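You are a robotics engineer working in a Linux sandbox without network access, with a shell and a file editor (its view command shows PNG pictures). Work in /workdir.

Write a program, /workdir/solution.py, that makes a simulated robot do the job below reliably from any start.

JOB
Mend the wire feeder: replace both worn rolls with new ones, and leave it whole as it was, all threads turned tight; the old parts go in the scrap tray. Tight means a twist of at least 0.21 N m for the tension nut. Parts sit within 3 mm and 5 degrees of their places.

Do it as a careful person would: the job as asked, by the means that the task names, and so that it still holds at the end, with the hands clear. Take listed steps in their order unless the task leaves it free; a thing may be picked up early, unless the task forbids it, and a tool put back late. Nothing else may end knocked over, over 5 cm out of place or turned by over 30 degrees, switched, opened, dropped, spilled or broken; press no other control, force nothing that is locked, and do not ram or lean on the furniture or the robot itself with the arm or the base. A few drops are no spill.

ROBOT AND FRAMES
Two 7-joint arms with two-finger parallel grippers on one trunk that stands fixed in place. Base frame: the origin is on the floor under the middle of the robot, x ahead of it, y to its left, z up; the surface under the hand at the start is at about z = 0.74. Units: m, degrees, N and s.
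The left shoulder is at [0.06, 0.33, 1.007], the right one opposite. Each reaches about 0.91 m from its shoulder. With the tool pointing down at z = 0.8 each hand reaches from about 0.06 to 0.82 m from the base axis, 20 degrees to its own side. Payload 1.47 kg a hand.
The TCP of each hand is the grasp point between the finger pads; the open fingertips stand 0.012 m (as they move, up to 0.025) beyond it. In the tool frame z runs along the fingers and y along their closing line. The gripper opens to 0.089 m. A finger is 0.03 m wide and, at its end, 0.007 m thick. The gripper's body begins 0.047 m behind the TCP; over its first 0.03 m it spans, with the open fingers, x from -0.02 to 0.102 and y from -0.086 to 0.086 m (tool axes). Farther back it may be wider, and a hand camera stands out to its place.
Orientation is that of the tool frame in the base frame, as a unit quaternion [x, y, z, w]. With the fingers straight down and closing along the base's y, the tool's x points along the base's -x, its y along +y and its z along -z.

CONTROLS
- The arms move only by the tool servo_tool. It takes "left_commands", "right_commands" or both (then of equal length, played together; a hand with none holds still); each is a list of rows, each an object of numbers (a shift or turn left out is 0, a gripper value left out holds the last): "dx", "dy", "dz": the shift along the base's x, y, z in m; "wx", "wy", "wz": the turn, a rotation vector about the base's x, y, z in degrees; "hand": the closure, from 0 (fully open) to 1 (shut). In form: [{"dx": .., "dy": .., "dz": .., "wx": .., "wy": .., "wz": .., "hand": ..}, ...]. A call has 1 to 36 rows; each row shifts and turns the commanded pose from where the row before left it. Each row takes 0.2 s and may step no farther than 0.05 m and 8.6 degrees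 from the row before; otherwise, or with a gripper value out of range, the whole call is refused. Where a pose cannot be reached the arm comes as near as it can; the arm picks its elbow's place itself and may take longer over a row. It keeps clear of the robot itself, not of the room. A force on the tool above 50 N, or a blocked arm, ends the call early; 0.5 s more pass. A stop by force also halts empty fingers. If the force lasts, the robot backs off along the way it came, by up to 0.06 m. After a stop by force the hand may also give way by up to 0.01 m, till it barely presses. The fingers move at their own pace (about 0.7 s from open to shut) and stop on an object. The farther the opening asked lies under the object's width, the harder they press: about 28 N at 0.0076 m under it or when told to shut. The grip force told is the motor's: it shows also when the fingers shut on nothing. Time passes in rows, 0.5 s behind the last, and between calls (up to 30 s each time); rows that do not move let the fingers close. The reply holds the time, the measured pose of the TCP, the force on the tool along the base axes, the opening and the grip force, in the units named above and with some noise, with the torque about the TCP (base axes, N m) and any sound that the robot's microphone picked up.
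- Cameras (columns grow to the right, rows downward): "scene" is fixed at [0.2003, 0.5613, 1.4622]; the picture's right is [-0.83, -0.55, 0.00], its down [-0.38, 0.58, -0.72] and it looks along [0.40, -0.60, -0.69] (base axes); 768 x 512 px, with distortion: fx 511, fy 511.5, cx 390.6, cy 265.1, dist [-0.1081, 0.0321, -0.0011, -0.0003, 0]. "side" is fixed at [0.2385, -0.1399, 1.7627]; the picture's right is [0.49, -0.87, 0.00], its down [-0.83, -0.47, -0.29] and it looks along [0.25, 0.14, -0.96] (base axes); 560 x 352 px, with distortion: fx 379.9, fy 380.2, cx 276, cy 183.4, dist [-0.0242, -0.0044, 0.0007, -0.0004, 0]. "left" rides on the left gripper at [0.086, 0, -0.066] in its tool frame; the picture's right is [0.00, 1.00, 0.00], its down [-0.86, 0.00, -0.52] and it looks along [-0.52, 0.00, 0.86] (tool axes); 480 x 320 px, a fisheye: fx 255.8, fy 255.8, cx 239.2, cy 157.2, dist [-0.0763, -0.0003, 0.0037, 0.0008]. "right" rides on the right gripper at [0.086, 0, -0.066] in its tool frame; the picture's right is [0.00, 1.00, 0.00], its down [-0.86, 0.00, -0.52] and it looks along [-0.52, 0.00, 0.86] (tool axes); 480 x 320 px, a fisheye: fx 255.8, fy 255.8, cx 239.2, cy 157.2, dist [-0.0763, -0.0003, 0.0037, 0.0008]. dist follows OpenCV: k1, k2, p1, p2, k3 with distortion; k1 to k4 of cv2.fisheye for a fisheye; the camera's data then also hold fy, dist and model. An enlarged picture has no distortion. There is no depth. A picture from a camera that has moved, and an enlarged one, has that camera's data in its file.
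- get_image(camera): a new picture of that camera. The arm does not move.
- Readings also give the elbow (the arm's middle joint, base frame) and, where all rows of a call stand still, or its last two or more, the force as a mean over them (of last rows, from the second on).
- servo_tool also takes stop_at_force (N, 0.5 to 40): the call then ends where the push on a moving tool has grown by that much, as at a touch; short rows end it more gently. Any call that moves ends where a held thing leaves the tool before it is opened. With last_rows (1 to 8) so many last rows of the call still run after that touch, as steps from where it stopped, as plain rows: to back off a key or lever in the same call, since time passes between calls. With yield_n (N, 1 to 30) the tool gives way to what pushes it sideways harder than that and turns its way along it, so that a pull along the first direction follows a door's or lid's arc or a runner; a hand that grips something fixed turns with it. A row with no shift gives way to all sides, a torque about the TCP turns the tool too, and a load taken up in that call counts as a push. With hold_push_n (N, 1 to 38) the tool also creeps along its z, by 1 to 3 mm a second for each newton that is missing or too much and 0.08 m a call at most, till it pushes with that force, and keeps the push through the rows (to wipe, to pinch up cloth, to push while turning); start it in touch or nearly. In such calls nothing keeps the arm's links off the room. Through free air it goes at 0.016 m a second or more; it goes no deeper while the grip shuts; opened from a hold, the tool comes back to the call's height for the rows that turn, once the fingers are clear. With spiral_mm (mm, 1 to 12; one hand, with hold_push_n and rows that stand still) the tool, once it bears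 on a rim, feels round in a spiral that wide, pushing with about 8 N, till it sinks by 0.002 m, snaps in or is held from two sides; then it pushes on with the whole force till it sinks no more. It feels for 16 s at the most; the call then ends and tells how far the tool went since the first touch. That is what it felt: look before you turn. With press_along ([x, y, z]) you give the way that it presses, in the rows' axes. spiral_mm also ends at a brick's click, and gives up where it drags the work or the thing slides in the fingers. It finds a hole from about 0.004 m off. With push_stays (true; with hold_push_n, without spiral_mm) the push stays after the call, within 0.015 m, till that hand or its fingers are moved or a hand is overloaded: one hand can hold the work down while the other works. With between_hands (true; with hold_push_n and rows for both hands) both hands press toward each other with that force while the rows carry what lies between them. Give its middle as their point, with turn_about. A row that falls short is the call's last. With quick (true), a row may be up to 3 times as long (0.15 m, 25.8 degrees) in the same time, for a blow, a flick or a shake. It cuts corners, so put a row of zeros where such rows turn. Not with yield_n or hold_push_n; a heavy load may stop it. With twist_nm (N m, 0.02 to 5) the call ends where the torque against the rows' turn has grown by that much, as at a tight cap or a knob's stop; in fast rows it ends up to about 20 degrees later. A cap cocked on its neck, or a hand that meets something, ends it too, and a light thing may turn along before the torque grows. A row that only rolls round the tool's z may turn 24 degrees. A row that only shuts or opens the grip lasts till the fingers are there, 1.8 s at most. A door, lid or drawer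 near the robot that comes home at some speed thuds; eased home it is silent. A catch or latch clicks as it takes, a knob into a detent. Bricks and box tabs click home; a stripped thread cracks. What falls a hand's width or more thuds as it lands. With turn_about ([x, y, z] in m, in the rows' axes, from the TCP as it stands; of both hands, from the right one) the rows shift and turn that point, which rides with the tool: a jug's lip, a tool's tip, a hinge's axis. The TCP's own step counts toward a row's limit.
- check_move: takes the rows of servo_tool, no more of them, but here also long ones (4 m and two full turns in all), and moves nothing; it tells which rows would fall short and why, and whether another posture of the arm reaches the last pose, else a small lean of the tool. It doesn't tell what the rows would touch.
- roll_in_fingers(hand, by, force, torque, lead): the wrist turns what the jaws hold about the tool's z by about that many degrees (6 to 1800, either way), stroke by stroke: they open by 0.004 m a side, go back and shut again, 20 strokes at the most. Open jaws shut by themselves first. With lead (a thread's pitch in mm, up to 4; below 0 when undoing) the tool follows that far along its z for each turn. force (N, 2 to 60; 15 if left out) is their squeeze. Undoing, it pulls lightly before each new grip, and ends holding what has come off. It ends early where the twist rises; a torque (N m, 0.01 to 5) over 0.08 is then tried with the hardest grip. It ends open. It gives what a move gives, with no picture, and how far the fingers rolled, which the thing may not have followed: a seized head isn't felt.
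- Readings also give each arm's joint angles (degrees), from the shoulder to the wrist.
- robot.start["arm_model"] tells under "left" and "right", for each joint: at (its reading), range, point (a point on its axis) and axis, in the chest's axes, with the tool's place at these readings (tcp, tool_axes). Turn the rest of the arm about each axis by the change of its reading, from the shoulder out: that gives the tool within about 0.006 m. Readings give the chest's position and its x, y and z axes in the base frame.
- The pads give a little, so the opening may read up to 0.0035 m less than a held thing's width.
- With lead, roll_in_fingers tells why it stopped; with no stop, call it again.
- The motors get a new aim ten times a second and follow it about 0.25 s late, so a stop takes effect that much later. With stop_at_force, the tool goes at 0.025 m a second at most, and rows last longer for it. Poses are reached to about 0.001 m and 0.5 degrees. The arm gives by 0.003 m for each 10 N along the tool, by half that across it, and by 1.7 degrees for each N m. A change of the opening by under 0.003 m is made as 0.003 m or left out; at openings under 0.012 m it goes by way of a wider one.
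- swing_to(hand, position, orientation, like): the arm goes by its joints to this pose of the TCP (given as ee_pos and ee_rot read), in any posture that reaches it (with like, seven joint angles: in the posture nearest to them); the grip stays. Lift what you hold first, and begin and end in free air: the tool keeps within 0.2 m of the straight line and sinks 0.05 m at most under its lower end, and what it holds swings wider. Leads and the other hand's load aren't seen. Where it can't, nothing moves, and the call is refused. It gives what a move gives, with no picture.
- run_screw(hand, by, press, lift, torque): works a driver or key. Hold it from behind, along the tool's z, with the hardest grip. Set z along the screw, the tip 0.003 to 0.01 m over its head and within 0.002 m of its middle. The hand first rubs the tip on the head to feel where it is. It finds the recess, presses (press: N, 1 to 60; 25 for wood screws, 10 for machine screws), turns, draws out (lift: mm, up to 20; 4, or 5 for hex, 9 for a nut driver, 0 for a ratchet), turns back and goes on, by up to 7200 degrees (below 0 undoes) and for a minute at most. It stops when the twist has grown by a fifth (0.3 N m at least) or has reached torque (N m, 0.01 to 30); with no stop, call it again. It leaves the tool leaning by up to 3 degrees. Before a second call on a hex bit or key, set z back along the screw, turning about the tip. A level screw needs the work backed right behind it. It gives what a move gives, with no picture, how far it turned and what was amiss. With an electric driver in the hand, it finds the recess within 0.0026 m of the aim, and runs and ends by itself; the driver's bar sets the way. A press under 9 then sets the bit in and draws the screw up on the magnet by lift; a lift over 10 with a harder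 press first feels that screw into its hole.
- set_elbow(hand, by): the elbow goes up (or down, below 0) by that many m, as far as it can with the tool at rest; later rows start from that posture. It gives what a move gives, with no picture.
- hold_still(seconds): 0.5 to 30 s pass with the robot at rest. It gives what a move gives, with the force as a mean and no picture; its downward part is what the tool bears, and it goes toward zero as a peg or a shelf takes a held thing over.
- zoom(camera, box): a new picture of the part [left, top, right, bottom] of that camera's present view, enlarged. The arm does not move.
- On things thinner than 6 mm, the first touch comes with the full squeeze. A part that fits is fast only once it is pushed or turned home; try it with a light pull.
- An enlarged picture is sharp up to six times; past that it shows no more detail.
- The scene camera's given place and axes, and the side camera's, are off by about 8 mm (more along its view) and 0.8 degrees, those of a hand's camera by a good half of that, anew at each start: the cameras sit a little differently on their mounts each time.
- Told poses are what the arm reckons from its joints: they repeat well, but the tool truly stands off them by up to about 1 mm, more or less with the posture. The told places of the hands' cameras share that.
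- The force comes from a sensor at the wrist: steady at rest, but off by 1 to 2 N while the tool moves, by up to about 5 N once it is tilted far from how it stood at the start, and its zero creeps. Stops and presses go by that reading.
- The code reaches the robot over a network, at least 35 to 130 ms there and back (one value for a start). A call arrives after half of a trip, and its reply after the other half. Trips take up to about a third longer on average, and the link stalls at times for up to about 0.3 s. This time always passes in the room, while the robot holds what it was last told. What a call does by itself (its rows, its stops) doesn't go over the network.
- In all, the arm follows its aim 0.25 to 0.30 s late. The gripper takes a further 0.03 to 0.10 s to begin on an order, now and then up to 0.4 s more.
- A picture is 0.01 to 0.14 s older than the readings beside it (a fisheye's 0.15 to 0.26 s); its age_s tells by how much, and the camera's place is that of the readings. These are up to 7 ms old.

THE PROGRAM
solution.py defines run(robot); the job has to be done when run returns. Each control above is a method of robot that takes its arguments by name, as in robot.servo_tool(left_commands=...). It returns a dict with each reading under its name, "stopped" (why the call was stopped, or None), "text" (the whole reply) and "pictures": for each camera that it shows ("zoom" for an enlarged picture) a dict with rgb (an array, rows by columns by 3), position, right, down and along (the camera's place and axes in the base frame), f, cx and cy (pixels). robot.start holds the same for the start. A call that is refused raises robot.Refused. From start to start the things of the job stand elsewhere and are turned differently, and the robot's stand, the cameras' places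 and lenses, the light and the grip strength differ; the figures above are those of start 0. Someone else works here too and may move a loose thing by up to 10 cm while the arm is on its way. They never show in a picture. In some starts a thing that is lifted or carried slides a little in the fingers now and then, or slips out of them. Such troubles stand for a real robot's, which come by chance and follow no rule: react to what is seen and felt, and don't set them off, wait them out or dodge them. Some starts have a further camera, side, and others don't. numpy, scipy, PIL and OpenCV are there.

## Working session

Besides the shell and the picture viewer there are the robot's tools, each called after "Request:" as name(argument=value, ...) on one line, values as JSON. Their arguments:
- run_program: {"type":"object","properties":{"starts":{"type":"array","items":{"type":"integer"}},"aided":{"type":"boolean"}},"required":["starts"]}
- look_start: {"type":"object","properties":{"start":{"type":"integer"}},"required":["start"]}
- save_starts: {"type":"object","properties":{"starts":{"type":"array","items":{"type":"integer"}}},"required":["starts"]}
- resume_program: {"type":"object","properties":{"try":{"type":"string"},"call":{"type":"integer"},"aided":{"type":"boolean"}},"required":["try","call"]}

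Start 0 reads:
time: 0.0
left_ee_pos: [0.4566, 0.0738, 1.0457]
left_ee_rot: [0.0, 1.0, 0.0, -0.001]
left_wrist_force: [0.0, 0.0, 0.0]
left_torque: [0.0, 0.0, 0.0]
left_finger_gap: 0.089
left_grasp_force: 0.0
left_joint angles: [29.7, -1.3, 3.1, 105.4, 0.1, 76.0, -147.2]
left_elbow: [0.0981, 0.305, 1.301]
right_ee_pos: [0.4002, -0.2334, 1.0556]
right_ee_rot: [-0.001, 1.0, -0.002, 0.001]
right_wrist_force: [0.0, 0.0, 0.0]
right_torque: [0.0, 0.0, 0.0]
right_finger_gap: 0.089
right_grasp_force: 0.1
right_joint angles: [76.4, -38.3, -44.2, 124.6, -25.9, 85.4, -138.8]
right_elbow: [0.0599, -0.4868, 1.2599]
chest position: [0.0001, -0.0001, 1.0069]
chest axes: [[1.0, 0.0, 0.0], [0.0, 1.0, 0.0], [0.0, 0.0, 1.0]]
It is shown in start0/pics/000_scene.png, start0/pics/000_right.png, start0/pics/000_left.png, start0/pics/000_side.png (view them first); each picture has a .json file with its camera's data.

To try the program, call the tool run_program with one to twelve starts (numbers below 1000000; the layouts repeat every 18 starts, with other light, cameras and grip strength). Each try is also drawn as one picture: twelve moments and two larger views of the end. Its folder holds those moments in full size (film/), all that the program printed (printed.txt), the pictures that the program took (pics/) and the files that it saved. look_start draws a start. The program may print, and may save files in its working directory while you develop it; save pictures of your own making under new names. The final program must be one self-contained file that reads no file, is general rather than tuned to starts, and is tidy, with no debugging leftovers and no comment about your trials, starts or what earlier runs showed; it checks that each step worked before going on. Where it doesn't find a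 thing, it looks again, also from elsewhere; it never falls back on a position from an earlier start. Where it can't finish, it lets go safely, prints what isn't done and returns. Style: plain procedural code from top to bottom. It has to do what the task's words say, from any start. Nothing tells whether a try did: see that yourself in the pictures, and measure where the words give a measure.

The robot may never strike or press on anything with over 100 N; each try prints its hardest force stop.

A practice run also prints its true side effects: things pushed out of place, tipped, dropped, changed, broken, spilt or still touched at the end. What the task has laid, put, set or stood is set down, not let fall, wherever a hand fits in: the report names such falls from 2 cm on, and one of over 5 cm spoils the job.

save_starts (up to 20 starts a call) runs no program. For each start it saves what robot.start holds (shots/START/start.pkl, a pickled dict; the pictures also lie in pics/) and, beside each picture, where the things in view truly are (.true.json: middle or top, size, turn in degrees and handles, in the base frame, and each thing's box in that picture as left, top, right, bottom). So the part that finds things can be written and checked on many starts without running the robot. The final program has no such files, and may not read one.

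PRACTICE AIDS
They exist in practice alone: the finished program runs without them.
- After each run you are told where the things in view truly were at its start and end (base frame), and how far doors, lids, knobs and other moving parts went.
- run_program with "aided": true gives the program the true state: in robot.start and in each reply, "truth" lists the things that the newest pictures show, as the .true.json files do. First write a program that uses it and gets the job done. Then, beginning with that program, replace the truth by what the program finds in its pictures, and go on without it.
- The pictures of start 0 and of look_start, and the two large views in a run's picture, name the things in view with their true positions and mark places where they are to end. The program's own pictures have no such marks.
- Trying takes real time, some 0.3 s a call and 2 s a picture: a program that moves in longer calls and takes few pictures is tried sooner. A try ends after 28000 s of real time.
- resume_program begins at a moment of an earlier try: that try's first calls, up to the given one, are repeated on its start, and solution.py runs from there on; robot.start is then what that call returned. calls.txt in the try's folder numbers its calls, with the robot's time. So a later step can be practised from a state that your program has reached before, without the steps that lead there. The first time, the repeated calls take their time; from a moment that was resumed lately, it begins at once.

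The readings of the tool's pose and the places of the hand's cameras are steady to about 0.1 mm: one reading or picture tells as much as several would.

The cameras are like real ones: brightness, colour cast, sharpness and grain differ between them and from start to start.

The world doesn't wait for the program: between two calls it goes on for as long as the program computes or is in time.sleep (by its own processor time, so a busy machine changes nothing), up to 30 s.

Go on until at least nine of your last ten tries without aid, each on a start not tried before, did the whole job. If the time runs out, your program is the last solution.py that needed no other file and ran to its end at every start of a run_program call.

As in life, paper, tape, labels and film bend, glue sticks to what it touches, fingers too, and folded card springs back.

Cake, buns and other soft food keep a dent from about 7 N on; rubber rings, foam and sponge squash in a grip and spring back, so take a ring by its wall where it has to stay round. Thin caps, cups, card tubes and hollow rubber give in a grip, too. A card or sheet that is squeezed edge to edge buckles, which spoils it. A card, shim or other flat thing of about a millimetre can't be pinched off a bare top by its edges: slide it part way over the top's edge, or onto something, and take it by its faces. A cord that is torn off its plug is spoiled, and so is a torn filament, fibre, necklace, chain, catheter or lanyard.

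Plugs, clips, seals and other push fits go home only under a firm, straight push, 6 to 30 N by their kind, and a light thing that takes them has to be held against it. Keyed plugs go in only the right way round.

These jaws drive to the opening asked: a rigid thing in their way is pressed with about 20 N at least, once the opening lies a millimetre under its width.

```bash
cd /workdir; ls -laR . | head -50; nproc; free -g; python3 -c "import cv2, numpy, scipy; print(cv2.__version__, numpy.__version__, scipy.__version__)"
```

```text
.:
total 16
drwxr-xr-x  4 agent agent 4096 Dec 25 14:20 .
drwxr-xr-x 22 root  root  4096 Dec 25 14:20 ..
drwxr-xr-x  2 agent agent 4096 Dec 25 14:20 pics
drwxr-xr-x  3 agent agent 4096 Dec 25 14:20 start0

./pics:
total 8
drwxr-xr-x 2 agent agent 4096 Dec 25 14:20 .
drwxr-xr-x 4 agent agent 4096 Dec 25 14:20 ..

./start0:
total 12
drwxr-xr-x 3 agent agent 4096 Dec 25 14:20 .
drwxr-xr-x 4 agent agent 4096 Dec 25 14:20 ..
drwxr-xr-x 2 agent agent 4096 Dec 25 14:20 pics

./start0/pics:
total 1368
drwxr-xr-x 2 agent agent   4096 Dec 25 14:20 .
drwxr-xr-x 3 agent agent   4096 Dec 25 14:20 ..
-rw-r--r-- 1 agent agent    270 Jan  1  1970 000_left.json
-rw-r--r-- 1 agent agent 242900 Jan  1  1970 000_left.png
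-rw-r--r-- 1 agent agent    275 Jan  1  1970 000_right.json
-rw-r--r-- 1 agent agent 205810 Jan  1  1970 000_right.png
-rw-r--r-- 1 agent agent    278 Jan  1  1970 000_scene.json
-rw-r--r-- 1 agent agent 595234 Jan  1  1970 000_scene.png
-rw-r--r-- 1 agent agent    278 Jan  1  1970 000_side.json
-rw-r--r-- 1 agent agent 322993 Jan  1  1970 000_side.png
2
               total        used        free      shared  buff/cache   available
Mem:               3           0           3           0           0           3
Swap:              0           0           0
4.12.0 2.3.5 1.16.1
```

View /workdir/start0/pics/000_scene.png

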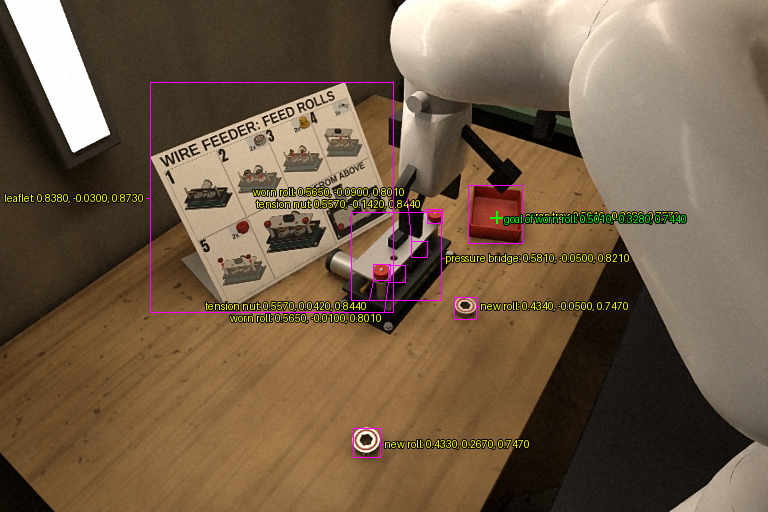

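View /workdir/start0/pics/000_right.png

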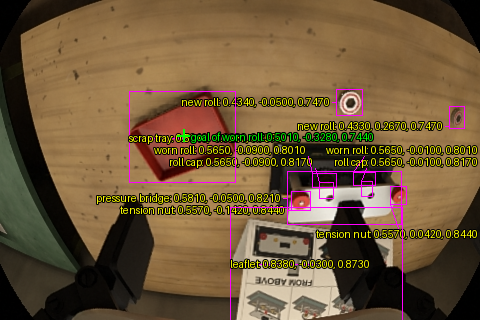

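View /workdir/start0/pics/000_left.png

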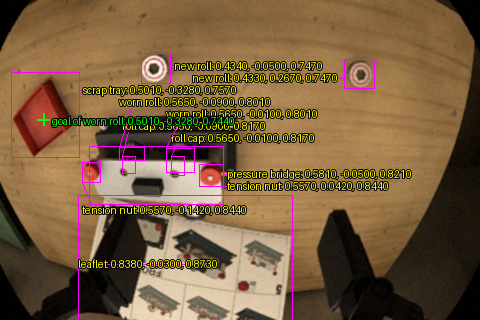

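View /workdir/start0/pics/000_side.png

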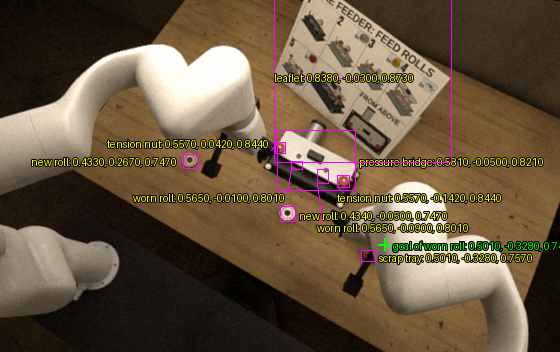

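Request:
save_starts(starts=[0,1,2,3,4,5,6,7,8,9,10,11,12,13,14,15,16,17])

```text
shots/0: start.pkl, pics/000_scene.true.json, pics/000_right.true.json, pics/000_left.true.json, pics/000_side.true.json
shots/1: start.pkl, pics/000_scene.true.json, pics/000_right.true.json, pics/000_left.true.json, pics/000_side.true.json
shots/2: start.pkl, pics/000_scene.true.json, pics/000_right.true.json, pics/000_left.true.json, pics/000_side.true.json
shots/3: start.pkl, pics/000_scene.true.json, pics/000_right.true.json, pics/000_left.true.json, pics/000_side.true.json
shots/4: start.pkl, pics/000_scene.true.json, pics/000_right.true.json, pics/000_left.true.json, pics/000_side.true.json
shots/5: start.pkl, pics/000_scene.true.json, pics/000_right.true.json, pics/000_left.true.json, pics/000_side.true.json
shots/6: start.pkl, pics/000_scene.true.json, pics/000_right.true.json, pics/000_left.true.json, pics/000_side.true.json
shots/7: start.pkl, pics/000_scene.true.json, pics/000_right.true.json, pics/000_left.true.json, pics/000_side.true.json
shots/8: start.pkl, pics/000_scene.true.json, pics/000_right.true.json, pics/000_left.true.json, pics/000_side.true.json
shots/9: start.pkl, pics/000_scene.true.json, pics/000_right.true.json, pics/000_left.true.json, pics/000_side.true.json
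shots/10: start.pkl, pics/000_scene.true.json, pics/000_right.true.json, pics/000_left.true.json, pics/000_side.true.json
shots/11: start.pkl, pics/000_scene.true.json, pics/000_right.true.json, pics/000_left.true.json, pics/000_side.true.json
shots/12: start.pkl, pics/000_scene.true.json, pics/000_right.true.json, pics/000_left.true.json, pics/000_side.true.json
shots/13: start.pkl, pics/000_scene.true.json, pics/000_right.true.json, pics/000_left.true.json, pics/000_side.true.json
shots/14: start.pkl, pics/000_scene.true.json, pics/000_right.true.json, pics/000_left.true.json, pics/000_side.true.json
shots/15: start.pkl, pics/000_scene.true.json, pics/000_right.true.json, pics/000_left.true.json, pics/000_side.true.json
shots/16: start.pkl, pics/000_scene.true.json, pics/000_right.true.json, pics/000_left.true.json, pics/000_side.true.json
shots/17: start.pkl, pics/000_scene.true.json, pics/000_right.true.json, pics/000_left.true.json, pics/000_side.true.json
```

```bash
cd /workdir; cat start0/pics/*.json; ls -R shots | head -40
```

```text
{"position": [0.3702, 0.0739, 1.1134], "right": [0.0013, 1.0, 0.0014], "down": [0.8572, -0.0018, 0.515], "along": [0.515, 0.0005, -0.8572], "f": 255.8, "cx": 239.2, "cy": 157.2, "fy": 255.8, "dist": [-0.0763, -0.0003, 0.0037, 0.0008], "model": "fisheye", "age_s": 0.209}{"position": [0.3136, -0.2324, 1.1213], "right": [-0.0016, 1.0, -0.0019], "down": [0.8548, 0.0024, 0.5189], "along": [0.5189, -0.0008, -0.8548], "f": 255.8, "cx": 239.2, "cy": 157.2, "fy": 255.8, "dist": [-0.0763, -0.0003, 0.0037, 0.0008], "model": "fisheye", "age_s": 0.176}{"position": [0.2003, 0.5613, 1.4622], "right": [-0.8341, -0.5516, 0.0], "down": [-0.3813, 0.5767, -0.7225], "along": [0.3985, -0.6027, -0.6913], "f": 511.0, "cx": 390.6, "cy": 265.1, "fy": 511.5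, "dist": [-0.1081, 0.0321, -0.0011, -0.0003, 0], "model": "radial", "age_s": 0.09}{"position": [0.2385, -0.1399, 1.7627], "right": [0.4896, -0.872, 0.0], "down": [-0.8343, -0.4684, -0.2908], "along": [0.2535, 0.1424, -0.9568], "f": 379.9, "cx": 276.0, "cy": 183.4, "fy": 380.2, "dist": [-0.0242, -0.0044, 0.0007, -0.0004, 0], "model": "radial", "age_s": 0.079}shots:
0
1
10
11
12
13
14
15
16
17
2
3
4
5
6
7
8
9

shots/0:
pics
start.pkl

shots/0/pics:
000_left.json
000_left.png
000_left.true.json
000_right.json
000_right.png
000_right.true.json
000_scene.json
000_scene.png
000_scene.true.json
000_side.json
000_side.png
000_side.true.json

shots/1:
pics
```

```bash
cd /workdir; cat shots/0/pics/000_scene.true.json; echo; python3 -c "
import pickle
d=pickle.load(open('shots/0/start.pkl','rb'))
for k,v in d.items():
    if k=='pictures':
        for c,p in v.items(): print(c,{a:(b if a!='rgb' else b.shape) for a,b in p.items()})
    else: print(k,':',v)
"
```

```text
{"time_s": 0.0, "things": [{"name": "new roll", "centre": [0.434, -0.05, 0.747], "size": [0.039, 0.04, 0.014], "yaw": -115.0, "tilt": 0, "foot_top_z": [0.74, 0.754], "box": [454, 297, 476, 319]}, {"name": "new roll", "centre": [0.433, 0.267, 0.747], "size": [0.039, 0.04, 0.014], "yaw": -46.0, "tilt": 0, "foot_top_z": [0.74, 0.754], "box": [353, 428, 380, 457]}, {"name": "pressure bridge", "centre": [0.581, -0.05, 0.821], "size": [0.208, 0.072, 0.071], "yaw": -90.0, "tilt": 0, "foot_top_z": [0.786, 0.857], "box": [351, 212, 441, 300]}, {"name": "roll cap", "centre": [0.565, -0.01, 0.817], "size": [0.026, 0.026, 0.017], "yaw": -90.0, "tilt": 0, "foot_top_z": [0.808, 0.825]}, {"name": "roll cap", "centre": [0.565, -0.09, 0.817], "size": [0.026, 0.026, 0.017], "yaw": -90.0, "tilt": 0, "foot_top_z": [0.808, 0.825]}, {"name":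 "tension nut", "centre": [0.557, 0.042, 0.844], "size": [0.028, 0.028, 0.018], "yaw": -90.0, "tilt": 0, "foot_top_z": [0.835, 0.853], "box": [373, 264, 390, 280]}, {"name": "tension nut", "centre": [0.557, -0.142, 0.844], "size": [0.028, 0.028, 0.018], "yaw": -90.0, "tilt": 0, "foot_top_z": [0.835, 0.853], "box": [427, 209, 442, 223]}, {"name": "worn roll", "centre": [0.565, -0.01, 0.801], "size": [0.039, 0.04, 0.014], "yaw": -90.0, "tilt": 0, "foot_top_z": [0.794, 0.808], "box": [388, 265, 405, 282]}, {"name": "worn roll", "centre": [0.565, -0.09, 0.801], "size": [0.039, 0.04, 0.014], "yaw": -90.0, "tilt": 0, "foot_top_z": [0.794, 0.808], "box": [411, 241, 427, 257]}, {"name": "scrap", "top": [0.501, -0.328, 0.744], "size": [0.144, 0.104], "yaw": -67.0}, {"name": "scrap tray", "centre": [0.501, -0.328, 0.757], "size": [0.15, 0.11, 0.035], "yaw": -67.0, "tilt": 0, "foot_top_z": [0.74, 0.775], "box": [468, 185, 522, 243]}, {"name": "leaflet", "centre": [0.838, -0.03, 0.873], "size": [0.42, 0.193, 0.265], "yaw": -104.0, "tilt": 0, "foot_top_z": [0.74, 1.005], "box": [150, 82, 393, 312]}]}
stopped : None
text : time: 0.0
left_ee_pos: [0.4566, 0.0738, 1.0457]
left_ee_rot: [0.0, 1.0, 0.0, -0.001]
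left_wrist_force: [0.0, 0.0, 0.0]
left_torque: [0.0, 0.0, 0.0]
left_finger_gap: 0.089
left_grasp_force: 0.0
left_joint angles: [29.7, -1.3, 3.1, 105.4, 0.1, 76.0, -147.2]
left_elbow: [0.0981, 0.305, 1.301]
right_ee_pos: [0.4002, -0.2334, 1.0556]
right_ee_rot: [-0.001, 1.0, -0.002, 0.001]
right_wrist_force: [0.0, 0.0, 0.0]
right_torque: [0.0, 0.0, 0.0]
right_finger_gap: 0.089
right_grasp_force: 0.1
right_joint angles: [76.4, -38.3, -44.2, 124.6, -25.9, 85.4, -138.8]
right_elbow: [0.0599, -0.4868, 1.2599]
chest position: [0.0001, -0.0001, 1.0069]
chest axes: [[1.0, 0.0, 0.0], [0.0, 1.0, 0.0], [0.0, 0.0, 1.0]]
time : 0.0
left_ee_pos : [0.4566, 0.0738, 1.0457]
left_ee_rot : [0.0, 1.0, 0.0, -0.001]
left_wrist_force : [0.0, 0.0, 0.0]
left_torque : [0.0, 0.0, 0.0]
left_finger_gap : 0.089
left_grasp_force : 0.0
left_joint angles : [29.7, -1.3, 3.1, 105.4, 0.1, 76.0, -147.2]
left_elbow : [0.0981, 0.305, 1.301]
right_ee_pos : [0.4002, -0.2334, 1.0556]
right_ee_rot : [-0.001, 1.0, -0.002, 0.001]
right_wrist_force : [0.0, 0.0, 0.0]
right_torque : [0.0, 0.0, 0.0]
right_finger_gap : 0.089
right_grasp_force : 0.1
right_joint angles : [76.4, -38.3, -44.2, 124.6, -25.9, 85.4, -138.8]
right_elbow : [0.0599, -0.4868, 1.2599]
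chest position : [0.0001, -0.0001, 1.0069]
chest axes : [[1.0, 0.0, 0.0], [0.0, 1.0, 0.0], [0.0, 0.0, 1.0]]
scene {'position': array([0.2003, 0.5613, 1.4622]), 'right': array([-0.8341, -0.5516,  0.    ]), 'down': array([-0.3813,  0.5767, -0.7225]), 'along': array([ 0.3985, -0.6027, -0.6913]), 'f': 511.0, 'cx': 390.6, 'cy': 265.1, 'fy': 511.5, 'dist': array([-0.1081,  0.0321, -0.0011, -0.0003,  0.    ]), 'model': 'radial', 'age_s': 0.09, 'rgb': (512, 768, 3)}
right {'position': array([ 0.3136, -0.2324,  1.1213]), 'right': array([-0.0016,  1.    , -0.0019]), 'down': array([0.8548, 0.0024, 0.5189]), 'along': array([ 5.189e-01, -8.000e-04, -8.548e-01]), 'f': 255.8, 'cx': 239.2, 'cy': 157.2, 'fy': 255.8, 'dist': array([-0.0763, -0.0003,  0.0037,  0.0008]), 'model': 'fisheye', 'age_s': 0.176, 'rgb': (320, 480, 3)}
left {'position': array([0.3702, 0.0739, 1.1134]), 'right': array([0.0013, 1.    , 0.0014]), 'down': array([ 0.8572, -0.0018,  0.515 ]), 'along': array([ 5.150e-01,  5.000e-04, -8.572e-01]), 'f': 255.8, 'cx': 239.2, 'cy': 157.2, 'fy': 255.8, 'dist': array([-0.0763, -0.0003,  0.0037,  0.0008]), 'model': 'fisheye', 'age_s': 0.209, 'rgb': (320, 480, 3)}
side {'position': array([ 0.2385, -0.1399,  1.7627]), 'right': array([ 0.4896, -0.872 ,  0.    ]), 'down': array([-0.8343, -0.4684, -0.2908]), 'along': array([ 0.2535,  0.1424, -0.9568]), 'f': 379.9, 'cx': 276.0, 'cy': 183.4, 'fy': 380.2, 'dist': array([-0.0242, -0.0044,  0.0007, -0.0004,  0.    ]), 'model': 'radial', 'age_s': 0.079, 'rgb': (352, 560, 3)}
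arm_model : {'left': {'at': [29.66, -1.3, 3.13, 105.42, 0.12, 76.02, -147.24], 'range': [[-175.0, 175.0], [-116.0, 118.0], [-175.0, 175.0], [-3.0, 181.0], [-175.0, 175.0], [-95.0, 178.0], [-175.0, 175.0]], 'point': [[0.06, 0.33, 0.0], [0.06, 0.33, 0.0], [0.0542, 0.3333, 0.2929], [0.0984, 0.3049, 0.2941], [0.3935, 0.1147, 0.2857], [0.3935, 0.1147, 0.2857], [0.4571, 0.0737, 0.1885]], 'axis': [[0.0, 0.0, -1.0], [0.4949, 0.8689, 0.0], [0.0197, -0.0112, -0.9997], [0.5416, 0.8406, 0.0012], [-0.8154, 0.525, 0.244], [0.5412, 0.8409, -0.0008], [0.0026, -0.0007, 1.0]], 'slides': [False, False, False, False, False, False, False], 'tcp': [0.4567, 0.0738, 0.0387], 'tool_axes': [[-1.0, 0.0002, 0.0026], [0.0002, 1.0, 0.0007], [-0.0026, 0.0007, -1.0]]}, 'right': {'at': [76.38, -38.33, -44.15, 124.64, -25.88, 85.45, -138.85], 'range': [[-175.0, 175.0], [-116.0, 118.0], [-175.0, 175.0], [-3.0, 181.0], [-175.0, 175.0], [-95.0, 178.0], [-175.0, 175.0]], 'point': [[0.06, -0.33, 0.0], [0.06, -0.33, 0.0], [0.0172, -0.5066, 0.2298], [0.0597, -0.4865, 0.2532], [0.3426, -0.2828, 0.2955], [0.3426, -0.2828, 0.2955], [0.3999, -0.2329, 0.1985]], 'axis': [[0.0, 0.0, 1.0], [-0.9719, 0.2356, 0.0], [-0.1461, -0.6028, 0.7844], [-0.5686, 0.7, 0.432], [0.7491, 0.6577, -0.0797], [-0.66, 0.7513, -0.0033], [0.002, -0.0027, -1.0]], 'slides': [False, False, False, False, False, False, False], 'tcp': [0.4002, -0.2334, 0.0487], 'tool_axes': [[-1.0, -0.0025, -0.0019], [-0.0025, 1.0, -0.0027], [0.002, -0.0027, -1.0]]}}
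```

```bash
cd /workdir; python3 -c "
import json,glob
for s in range(18):
    seen={}
    for f in glob.glob(f'shots/{s}/pics/*.true.json'):
        d=json.load(open(f))
        items=d if isinstance(d,list) else d.get('things',d)
        for t in items:
            k=(t['name'],tuple(t.get('middle',t.get('top'))))
            seen[k]=t
    print('START',s)
    for k in sorted(seen): 
        t=seen[k]; print('  ',k[0],k[1],t.get('size'),t.get('turn'))
" | head -80
```

```text
Traceback (most recent call last):
  File "<string>", line 9, in <module>
    k=(t['name'],tuple(t.get('middle',t.get('top'))))
                 ~~~~~^^^^^^^^^^^^^^^^^^^^^^^^^^^^^^
TypeError: 'NoneType' object is not iterable
```

```bash
cd /workdir; cat > truth.py <<'E'
import json,glob
def truth(s):
    seen={}
    for f in glob.glob(f'/workdir/shots/{s}/pics/*.true.json'):
        d=json.load(open(f))
        for t in d['things']:
            k=(t['name'],tuple(t.get('centre',t.get('top'))))
            seen[k]=t
    return [seen[k] for k in sorted(seen)]
if __name__=='__main__':
    import sys
    for s in sys.argv[1:]:
        print('START',s)
        for t in truth(s):
            if t['name'] in('scrap',): continue
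            print('  ',t['name'],t.get('centre'),t.get('size'),t.get('yaw'),t.get('foot_top_z'))
E
python3 truth.py $(seq 0 17) | grep -v "roll cap\|worn"
```

```text
START 0
   leaflet [0.838, -0.03, 0.873] [0.42, 0.193, 0.265] -104.0 [0.74, 1.005]
   new roll [0.433, 0.267, 0.747] [0.039, 0.04, 0.014] -46.0 [0.74, 0.754]
   new roll [0.434, -0.05, 0.747] [0.039, 0.04, 0.014] -115.0 [0.74, 0.754]
   pressure bridge [0.581, -0.05, 0.821] [0.208, 0.072, 0.071] -90.0 [0.786, 0.857]
   scrap tray [0.501, -0.328, 0.757] [0.15, 0.11, 0.035] -67.0 [0.74, 0.775]
   tension nut [0.557, -0.142, 0.844] [0.028, 0.028, 0.018] -90.0 [0.835, 0.853]
   tension nut [0.557, 0.042, 0.844] [0.028, 0.028, 0.018] -90.0 [0.835, 0.853]
START 1
   new roll [0.518, 0.037, 0.747] [0.039, 0.04, 0.014] 170.0 [0.74, 0.754]
   new roll [0.638, 0.238, 0.747] [0.039, 0.04, 0.014] 86.0 [0.74, 0.754]
   pressure bridge [0.681, 0.05, 0.821] [0.208, 0.072, 0.071] -90.0 [0.786, 0.857]
   scrap tray [0.584, -0.214, 0.757] [0.15, 0.11, 0.035] -125.0 [0.74, 0.775]
   tension nut [0.657, -0.042, 0.844] [0.028, 0.028, 0.018] -90.0 [0.835, 0.853]
   tension nut [0.657, 0.142, 0.844] [0.028, 0.028, 0.018] -90.0 [0.835, 0.853]
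START 2
   new roll [0.369, -0.045, 0.747] [0.039, 0.04, 0.014] -113.0 [0.74, 0.754]
   new roll [0.635, 0.097, 0.747] [0.039, 0.04, 0.014] 113.0 [0.74, 0.754]
   pressure bridge [0.531, -0.05, 0.821] [0.208, 0.072, 0.071] -90.0 [0.786, 0.857]
   scrap tray [0.544, -0.349, 0.757] [0.15, 0.11, 0.035] -80.0 [0.74, 0.775]
   tension nut [0.507, -0.142, 0.844] [0.028, 0.028, 0.018] -90.0 [0.835, 0.853]
   tension nut [0.507, 0.042, 0.844] [0.028, 0.028, 0.018] -90.0 [0.835, 0.853]
START 3
   new roll [0.465, 0.123, 0.747] [0.039, 0.04, 0.014] -134.0 [0.74, 0.754]
   new roll [0.557, 0.308, 0.747] [0.039, 0.04, 0.014] 132.0 [0.74, 0.754]
   pressure bridge [0.581, 0.0, 0.821] [0.208, 0.072, 0.071] -90.0 [0.786, 0.857]
   scrap tray [0.609, -0.242, 0.757] [0.15, 0.11, 0.035] -117.0 [0.74, 0.775]
   tension nut [0.557, -0.092, 0.844] [0.028, 0.028, 0.018] -90.0 [0.835, 0.853]
   tension nut [0.557, 0.092, 0.844] [0.028, 0.028, 0.018] -90.0 [0.835, 0.853]
START 4
   new roll [0.533, 0.384, 0.747] [0.039, 0.04, 0.014] 6.0 [0.74, 0.754]
   new roll [0.649, 0.323, 0.747] [0.039, 0.04, 0.014] -13.0 [0.74, 0.754]
   pressure bridge [0.531, 0.05, 0.821] [0.208, 0.072, 0.071] -90.0 [0.786, 0.857]
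   scrap tray [0.595, -0.201, 0.757] [0.15, 0.11, 0.035] -82.0 [0.74, 0.775]
   tension nut [0.507, -0.042, 0.844] [0.028, 0.028, 0.018] -90.0 [0.835, 0.853]
   tension nut [0.507, 0.142, 0.844] [0.028, 0.028, 0.018] -90.0 [0.835, 0.853]
START 5
   new roll [0.522, 0.265, 0.747] [0.039, 0.04, 0.014] -171.0 [0.74, 0.754]
   new roll [0.674, 0.135, 0.747] [0.039, 0.04, 0.014] -163.0 [0.74, 0.754]
   pressure bridge [0.581, 0.0, 0.821] [0.208, 0.072, 0.071] -90.0 [0.786, 0.857]
   scrap tray [0.546, -0.282, 0.757] [0.15, 0.11, 0.035] -65.0 [0.74, 0.775]
   tension nut [0.557, -0.092, 0.844] [0.028, 0.028, 0.018] -90.0 [0.835, 0.853]
   tension nut [0.557, 0.092, 0.844] [0.028, 0.028, 0.018] -90.0 [0.835, 0.853]
START 6
   new roll [0.546, -0.096, 0.747] [0.039, 0.04, 0.014] -6.0 [0.74, 0.754]
   new roll [0.597, 0.15, 0.747] [0.039, 0.04, 0.014] -35.0 [0.74, 0.754]
   pressure bridge [0.681, 0.0, 0.821] [0.208, 0.072, 0.071] -90.0 [0.786, 0.857]
   tension nut [0.657, -0.092, 0.844] [0.028, 0.028, 0.018] -90.0 [0.835, 0.853]
   tension nut [0.657, 0.092, 0.844] [0.028, 0.028, 0.018] -90.0 [0.835, 0.853]
START 7
   new roll [0.626, 0.269, 0.747] [0.039, 0.04, 0.014] -134.0 [0.74, 0.754]
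   new roll [0.662, 0.389, 0.747] [0.039, 0.04, 0.014] -57.0 [0.74, 0.754]
   pressure bridge [0.631, 0.05, 0.821] [0.208, 0.072, 0.071] -90.0 [0.786, 0.857]
   tension nut [0.607, -0.042, 0.844] [0.028, 0.028, 0.018] -90.0 [0.835, 0.853]
   tension nut [0.607, 0.142, 0.844] [0.028, 0.028, 0.018] -90.0 [0.835, 0.853]
START 8
   leaflet [0.808, -0.09, 0.873] [0.42, 0.193, 0.265] -100.0 [0.74, 1.005]
   new roll [0.554, 0.205, 0.747] [0.039, 0.04, 0.014] -29.0 [0.74, 0.754]
   new roll [0.584, 0.122, 0.747] [0.039, 0.04, 0.014] -117.0 [0.74, 0.754]
   pressure bridge [0.531, -0.1, 0.821] [0.208, 0.072, 0.071] -90.0 [0.786, 0.857]
   tension nut [0.507, -0.192, 0.844] [0.028, 0.028, 0.018] -90.0 [0.835, 0.853]
   tension nut [0.507, -0.008, 0.844] [0.028, 0.028, 0.018] -90.0 [0.835, 0.853]
START 9
   new roll [0.516, 0.338, 0.747] [0.039, 0.04, 0.014] -178.0 [0.74, 0.754]
   new roll [0.652, 0.286, 0.747] [0.039, 0.04, 0.014] 25.0 [0.74, 0.754]
   pressure bridge [0.581, 0.05, 0.821] [0.208, 0.072, 0.071] -90.0 [0.786, 0.857]
   scrap tray [0.659, -0.199, 0.757] [0.15, 0.11, 0.035] -101.0 [0.74, 0.775]
   tension nut [0.557, -0.042, 0.844] [0.028, 0.028, 0.018] -90.0 [0.835, 0.853]
   tension nut [0.557, 0.142, 0.844] [0.028, 0.028, 0.018] -90.0 [0.835, 0.853]
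START 10
   new roll [0.576, 0.318, 0.747] [0.039, 0.04, 0.014] -159.0 [0.74, 0.754]
   new roll [0.673, 0.035, 0.747] [0.039, 0.04, 0.014] 159.0 [0.74, 0.754]
   pressure bridge [0.581, 0.1, 0.821] [0.208, 0.072, 0.071] -90.0 [0.786, 0.857]
   scrap tray [0.552, -0.16, 0.757] [0.15, 0.11, 0.035] -57.0 [0.74, 0.775]
   tension nut [0.557, 0.008, 0.844] [0.028, 0.028, 0.018] -90.0 [0.835, 0.853]
   tension nut [0.557, 0.192, 0.844] [0.028, 0.028, 0.018] -90.0 [0.835, 0.853]
START 11
   new roll [0.433, 0.252, 0.747] [0.039, 0.04, 0.014] 137.0 [0.74, 0.754]
   new roll [0.658, 0.341, 0.747] [0.039, 0.04, 0.014] 51.0 [0.74, 0.754]
   pressure bridge [0.531, 0.05, 0.821] [0.208, 0.072, 0.071] -90.0 [0.786, 0.857]
   scrap tray [0.515, -0.233, 0.757] [0.15, 0.11, 0.035] -112.0 [0.74, 0.775]
   tension nut [0.507, -0.042, 0.844] [0.028, 0.028, 0.018] -90.0 [0.835, 0.853]
   tension nut [0.507, 0.142, 0.844] [0.028, 0.028, 0.018] -90.0 [0.835, 0.853]
START 12
   new roll [0.674, 0.251, 0.747] [0.039, 0.04, 0.014] -110.0 [0.74, 0.754]
   new roll [0.703, 0.334, 0.747] [0.039, 0.04, 0.014] -4.0 [0.74, 0.754]
   pressure bridge [0.681, 0.0, 0.821] [0.208, 0.072, 0.071] -90.0 [0.786, 0.857]
   scrap tray [0.592, -0.217, 0.757] [0.15, 0.11, 0.035] -60.0 [0.74, 0.775]
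   tension nut [0.657, -0.092, 0.844] [0.028, 0.028, 0.018] -90.0 [0.835, 0.853]
   tension nut [0.657, 0.092, 0.844] [0.028, 0.028, 0.018] -90.0 [0.835, 0.853]
START 13
   new roll [0.484, 0.174, 0.747] [0.039, 0.04, 0.014] -179.0 [0.74, 0.754]
   new roll [0.512, 0.291, 0.747] [0.039, 0.04, 0.014] -28.0 [0.74, 0.754]
   pressure bridge [0.531, 0.0, 0.821] [0.208, 0.072, 0.071] -90.0 [0.786, 0.857]
   scrap tray [0.502, -0.281, 0.757] [0.15, 0.11, 0.035] -94.0 [0.74, 0.775]
   tension nut [0.507, -0.092, 0.844] [0.028, 0.028, 0.018] -90.0 [0.835, 0.853]
   tension nut [0.507, 0.092, 0.844] [0.028, 0.028, 0.018] -90.0 [0.835, 0.853]
START 14
   new roll [0.496, 0.247, 0.747] [0.039, 0.04, 0.014] -57.0 [0.74, 0.754]
   new roll [0.747, 0.199, 0.747] [0.039, 0.04, 0.014] 15.0 [0.74, 0.754]
   pressure bridge [0.631, 0.05, 0.821] [0.208, 0.072, 0.071] -90.0 [0.786, 0.857]
   scrap tray [0.566, -0.172, 0.757] [0.15, 0.11, 0.035] -115.0 [0.74, 0.775]
   tension nut [0.607, -0.042, 0.844] [0.028, 0.028, 0.018] -90.0 [0.835, 0.853]
   tension nut [0.607, 0.142, 0.844] [0.028, 0.028, 0.018] -90.0 [0.835, 0.853]
START 15
   new roll [0.376, -0.186, 0.747] [0.039, 0.04, 0.014] 126.0 [0.74, 0.754]
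   new roll [0.632, 0.06, 0.747] [0.039, 0.04, 0.014] 94.0 [0.74, 0.754]
   pressure bridge [0.531, -0.1, 0.821] [0.208, 0.072, 0.071] -90.0 [0.786, 0.857]
   scrap tray [0.62, -0.399, 0.757] [0.15, 0.11, 0.035] -70.0 [0.74, 0.775]
   tension nut [0.507, -0.192, 0.844] [0.028, 0.028, 0.018] -90.0 [0.835, 0.853]
   tension nut [0.507, -0.008, 0.844] [0.028, 0.028, 0.018] -90.0 [0.835, 0.853]
START 16
   new roll [0.446, 0.006, 0.747] [0.039, 0.04, 0.014] -51.0 [0.74, 0.754]
   new roll [0.528, 0.063, 0.747] [0.039, 0.04, 0.014] -14.0 [0.74, 0.754]
   pressure bridge [0.631, -0.1, 0.821] [0.208, 0.072, 0.071] -90.0 [0.786, 0.857]
   tension nut [0.607, -0.192, 0.844] [0.028, 0.028, 0.018] -90.0 [0.835, 0.853]
   tension nut [0.607, -0.008, 0.844] [0.028, 0.028, 0.018] -90.0 [0.835, 0.853]
START 17
   new roll [0.44, 0.097, 0.747] [0.039, 0.04, 0.014] 131.0 [0.74, 0.754]
   new roll [0.622, 0.149, 0.747] [0.039, 0.04, 0.014] 36.0 [0.74, 0.754]
   pressure bridge [0.581, -0.05, 0.821] [0.208, 0.072, 0.071] -90.0 [0.786, 0.857]
   scrap tray [0.536, -0.307, 0.757] [0.15, 0.11, 0.035] -118.0 [0.74, 0.775]
   tension nut [0.557, -0.142, 0.844] [0.028, 0.028, 0.018] -90.0 [0.835, 0.853]
   tension nut [0.557, 0.042, 0.844] [0.028, 0.028, 0.018] -90.0 [0.835, 0.853]
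```

```bash
cd /workdir; python3 -c "
from PIL import Image
import pickle
for cam,(w,h),nc in (('scene',(512,341),3),):
  for part in (0,1):
    im=Image.new('RGB',(w*3,h*3))
    for i in range(9):
        s=part*9+i
        d=pickle.load(open(f'shots/{s}/start.pkl','rb'))
        im.paste(Image.fromarray(d['pictures'][cam]['rgb']).resize((w,h)),((i%3)*w,(i//3)*h))
    im.save(f'/tmp/m{part}.png')
for s in range(18):
    d=pickle.load(open(f'shots/{s}/start.pkl','rb'))
    print(s,d['left_ee_pos'],d['right_ee_pos'],d['chest position'],list(d['pictures']),d['pictures']['scene']['position'],d['pictures']['left']['f'])
"
```

```text
0 [0.4566, 0.0738, 1.0457] [0.4002, -0.2334, 1.0556] [0.0001, -0.0001, 1.0069] ['scene', 'right', 'left', 'side'] [0.2003 0.5613 1.4622] 255.8
1 [0.3621, 0.1495, 1.0949] [0.3709, -0.1259, 1.1264] [-0.0001, -0.0, 1.007] ['scene', 'right', 'left', 'side'] [ 0.3783 -0.6525  1.4291] 255.8
2 [0.3866, 0.0636, 1.1015] [0.3921, -0.2455, 1.0697] [-0.0001, -0.0001, 1.007] ['scene', 'right', 'left', 'side'] [ 0.2779 -0.7552  1.4403] 255.8
3 [0.3682, 0.1331, 1.0924] [0.3565, -0.1616, 1.1119] [-0.0, 0.0002, 1.007] ['scene', 'right', 'left', 'side'] [ 0.0533 -0.9082  1.5395] 255.8
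4 [0.3979, 0.2367, 1.0468] [0.4246, -0.1844, 1.0811] [-0.0, 0.0, 1.007] ['scene', 'right', 'left', 'side'] [0.2444 0.2568 1.7212] 255.8
5 [0.4239, 0.187, 1.0458] [0.3421, -0.1907, 1.113] [-0.0, 0.0001, 1.0069] ['scene', 'right', 'left', 'side'] [ 0.2908 -0.5013  1.6163] 255.8
6 [0.3762, 0.1099, 1.0635] [0.3604, -0.154, 1.116] [-0.0001, 0.0001, 1.0068] ['scene', 'right', 'left', 'side'] [0.2831 0.7418 1.8199] 255.8
7 [0.4298, 0.1723, 1.0527] [0.3724, -0.1218, 1.1032] [0.0001, 0.0001, 1.007] ['scene', 'right', 'left', 'side'] [ 0.3101 -0.3704  1.6185] 255.8
8 [0.5031, 0.0873, 1.0444] [0.3349, -0.2051, 1.1368] [-0.0, 0.0001, 1.0073] ['scene', 'right', 'left', 'side'] [ 0.1785 -0.0489  1.7055] 255.8
9 [0.4086, 0.2176, 1.0555] [0.3667, -0.138, 1.0834] [-0.0001, 0.0, 1.007] ['scene', 'right', 'left', 'side'] [0.2654 1.0399 1.5558] 255.8
10 [0.43, 0.1711, 1.0543] [0.3802, -0.0937, 1.0803] [0.0002, -0.0002, 1.0069] ['scene', 'right', 'left', 'side'] [0.4102 0.2742 1.7435] 255.8
11 [0.3581, 0.1588, 1.0985] [0.3807, -0.0913, 1.0581] [0.0001, -0.0003, 1.007] ['scene', 'right', 'left', 'side'] [ 0.0815 -0.6105  1.4345] 255.8
12 [0.3709, 0.1255, 1.125] [0.3636, -0.1445, 1.1101] [-0.0001, 0.0, 1.007] ['scene', 'right', 'left', 'side'] [0.6403 0.1464 1.7866] 255.8
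13 [0.3712, 0.1248, 1.1302] [0.4353, -0.1576, 1.0684] [0.0001, 0.0001, 1.007] ['scene', 'right', 'left', 'side'] [0.2566 0.4989 1.5944] 255.8
14 [0.366, 0.1372, 1.0901] [0.3758, -0.1109, 1.1044] [0.0001, 0.0001, 1.0071] ['scene', 'right', 'left', 'side'] [ 0.1993 -1.1126  1.9373] 255.8
15 [0.3842, 0.0763, 1.1118] [0.4205, -0.3291, 1.0383] [-0.0, 0.0, 1.0069] ['scene', 'right', 'left', 'side'] [0.5509 0.6594 1.7778] 255.8
16 [0.3791, 0.098, 1.0968] [0.3347, -0.2034, 1.1239] [0.0, 0.0001, 1.0071] ['scene', 'right', 'left', 'side'] [ 0.3364 -0.6237  1.6231] 255.8
17 [0.3709, 0.1262, 1.0745] [0.3767, -0.2689, 1.0825] [0.0001, 0.0, 1.0071] ['scene', 'right', 'left', 'side'] [0.8816 0.2043 1.6202] 255.8
```

View /tmp/m0.png

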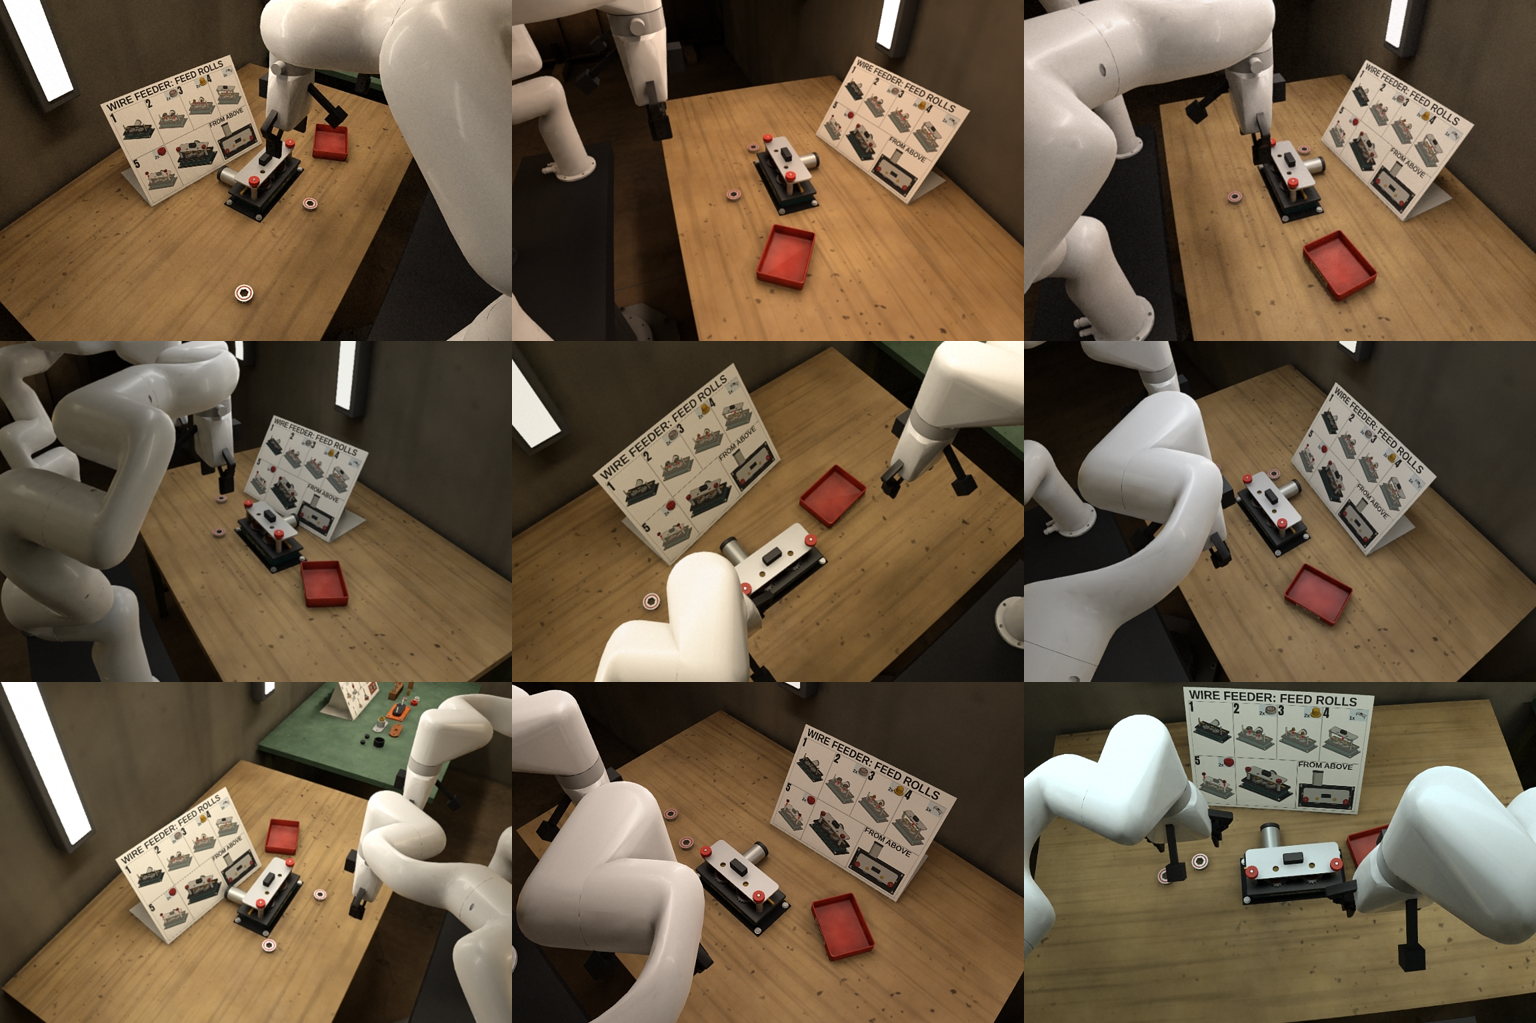

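View /tmp/m1.png

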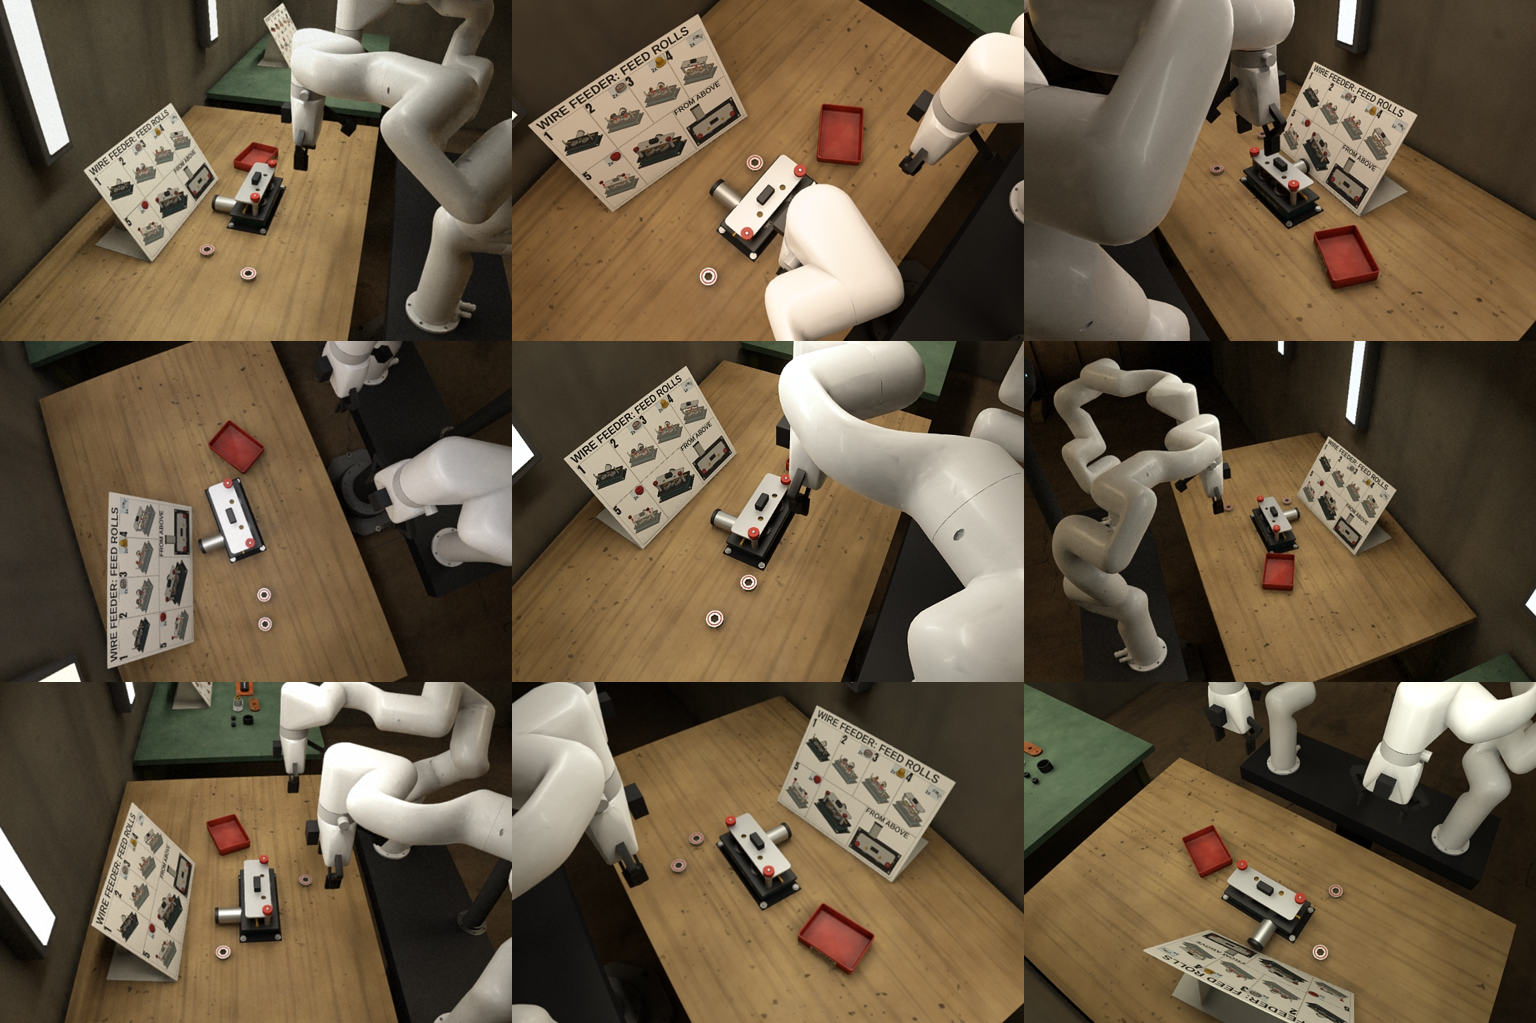

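```bash
cd /workdir; cat > solution.py <<'E'
def run(robot):
    for box in ([235,0,530,200],[240,25,385,120],[375,25,520,120],[240,100,385,195],[375,100,520,195],[300,200,500,350],[190,240,290,310]):
        r=robot.zoom(camera='scene',box=box)
        p=r['pictures']['zoom']
        print({k:(v if k!='rgb' else v.shape) for k,v in p.items()})
        print(r['text'])
E
```

```text
(no output)
```

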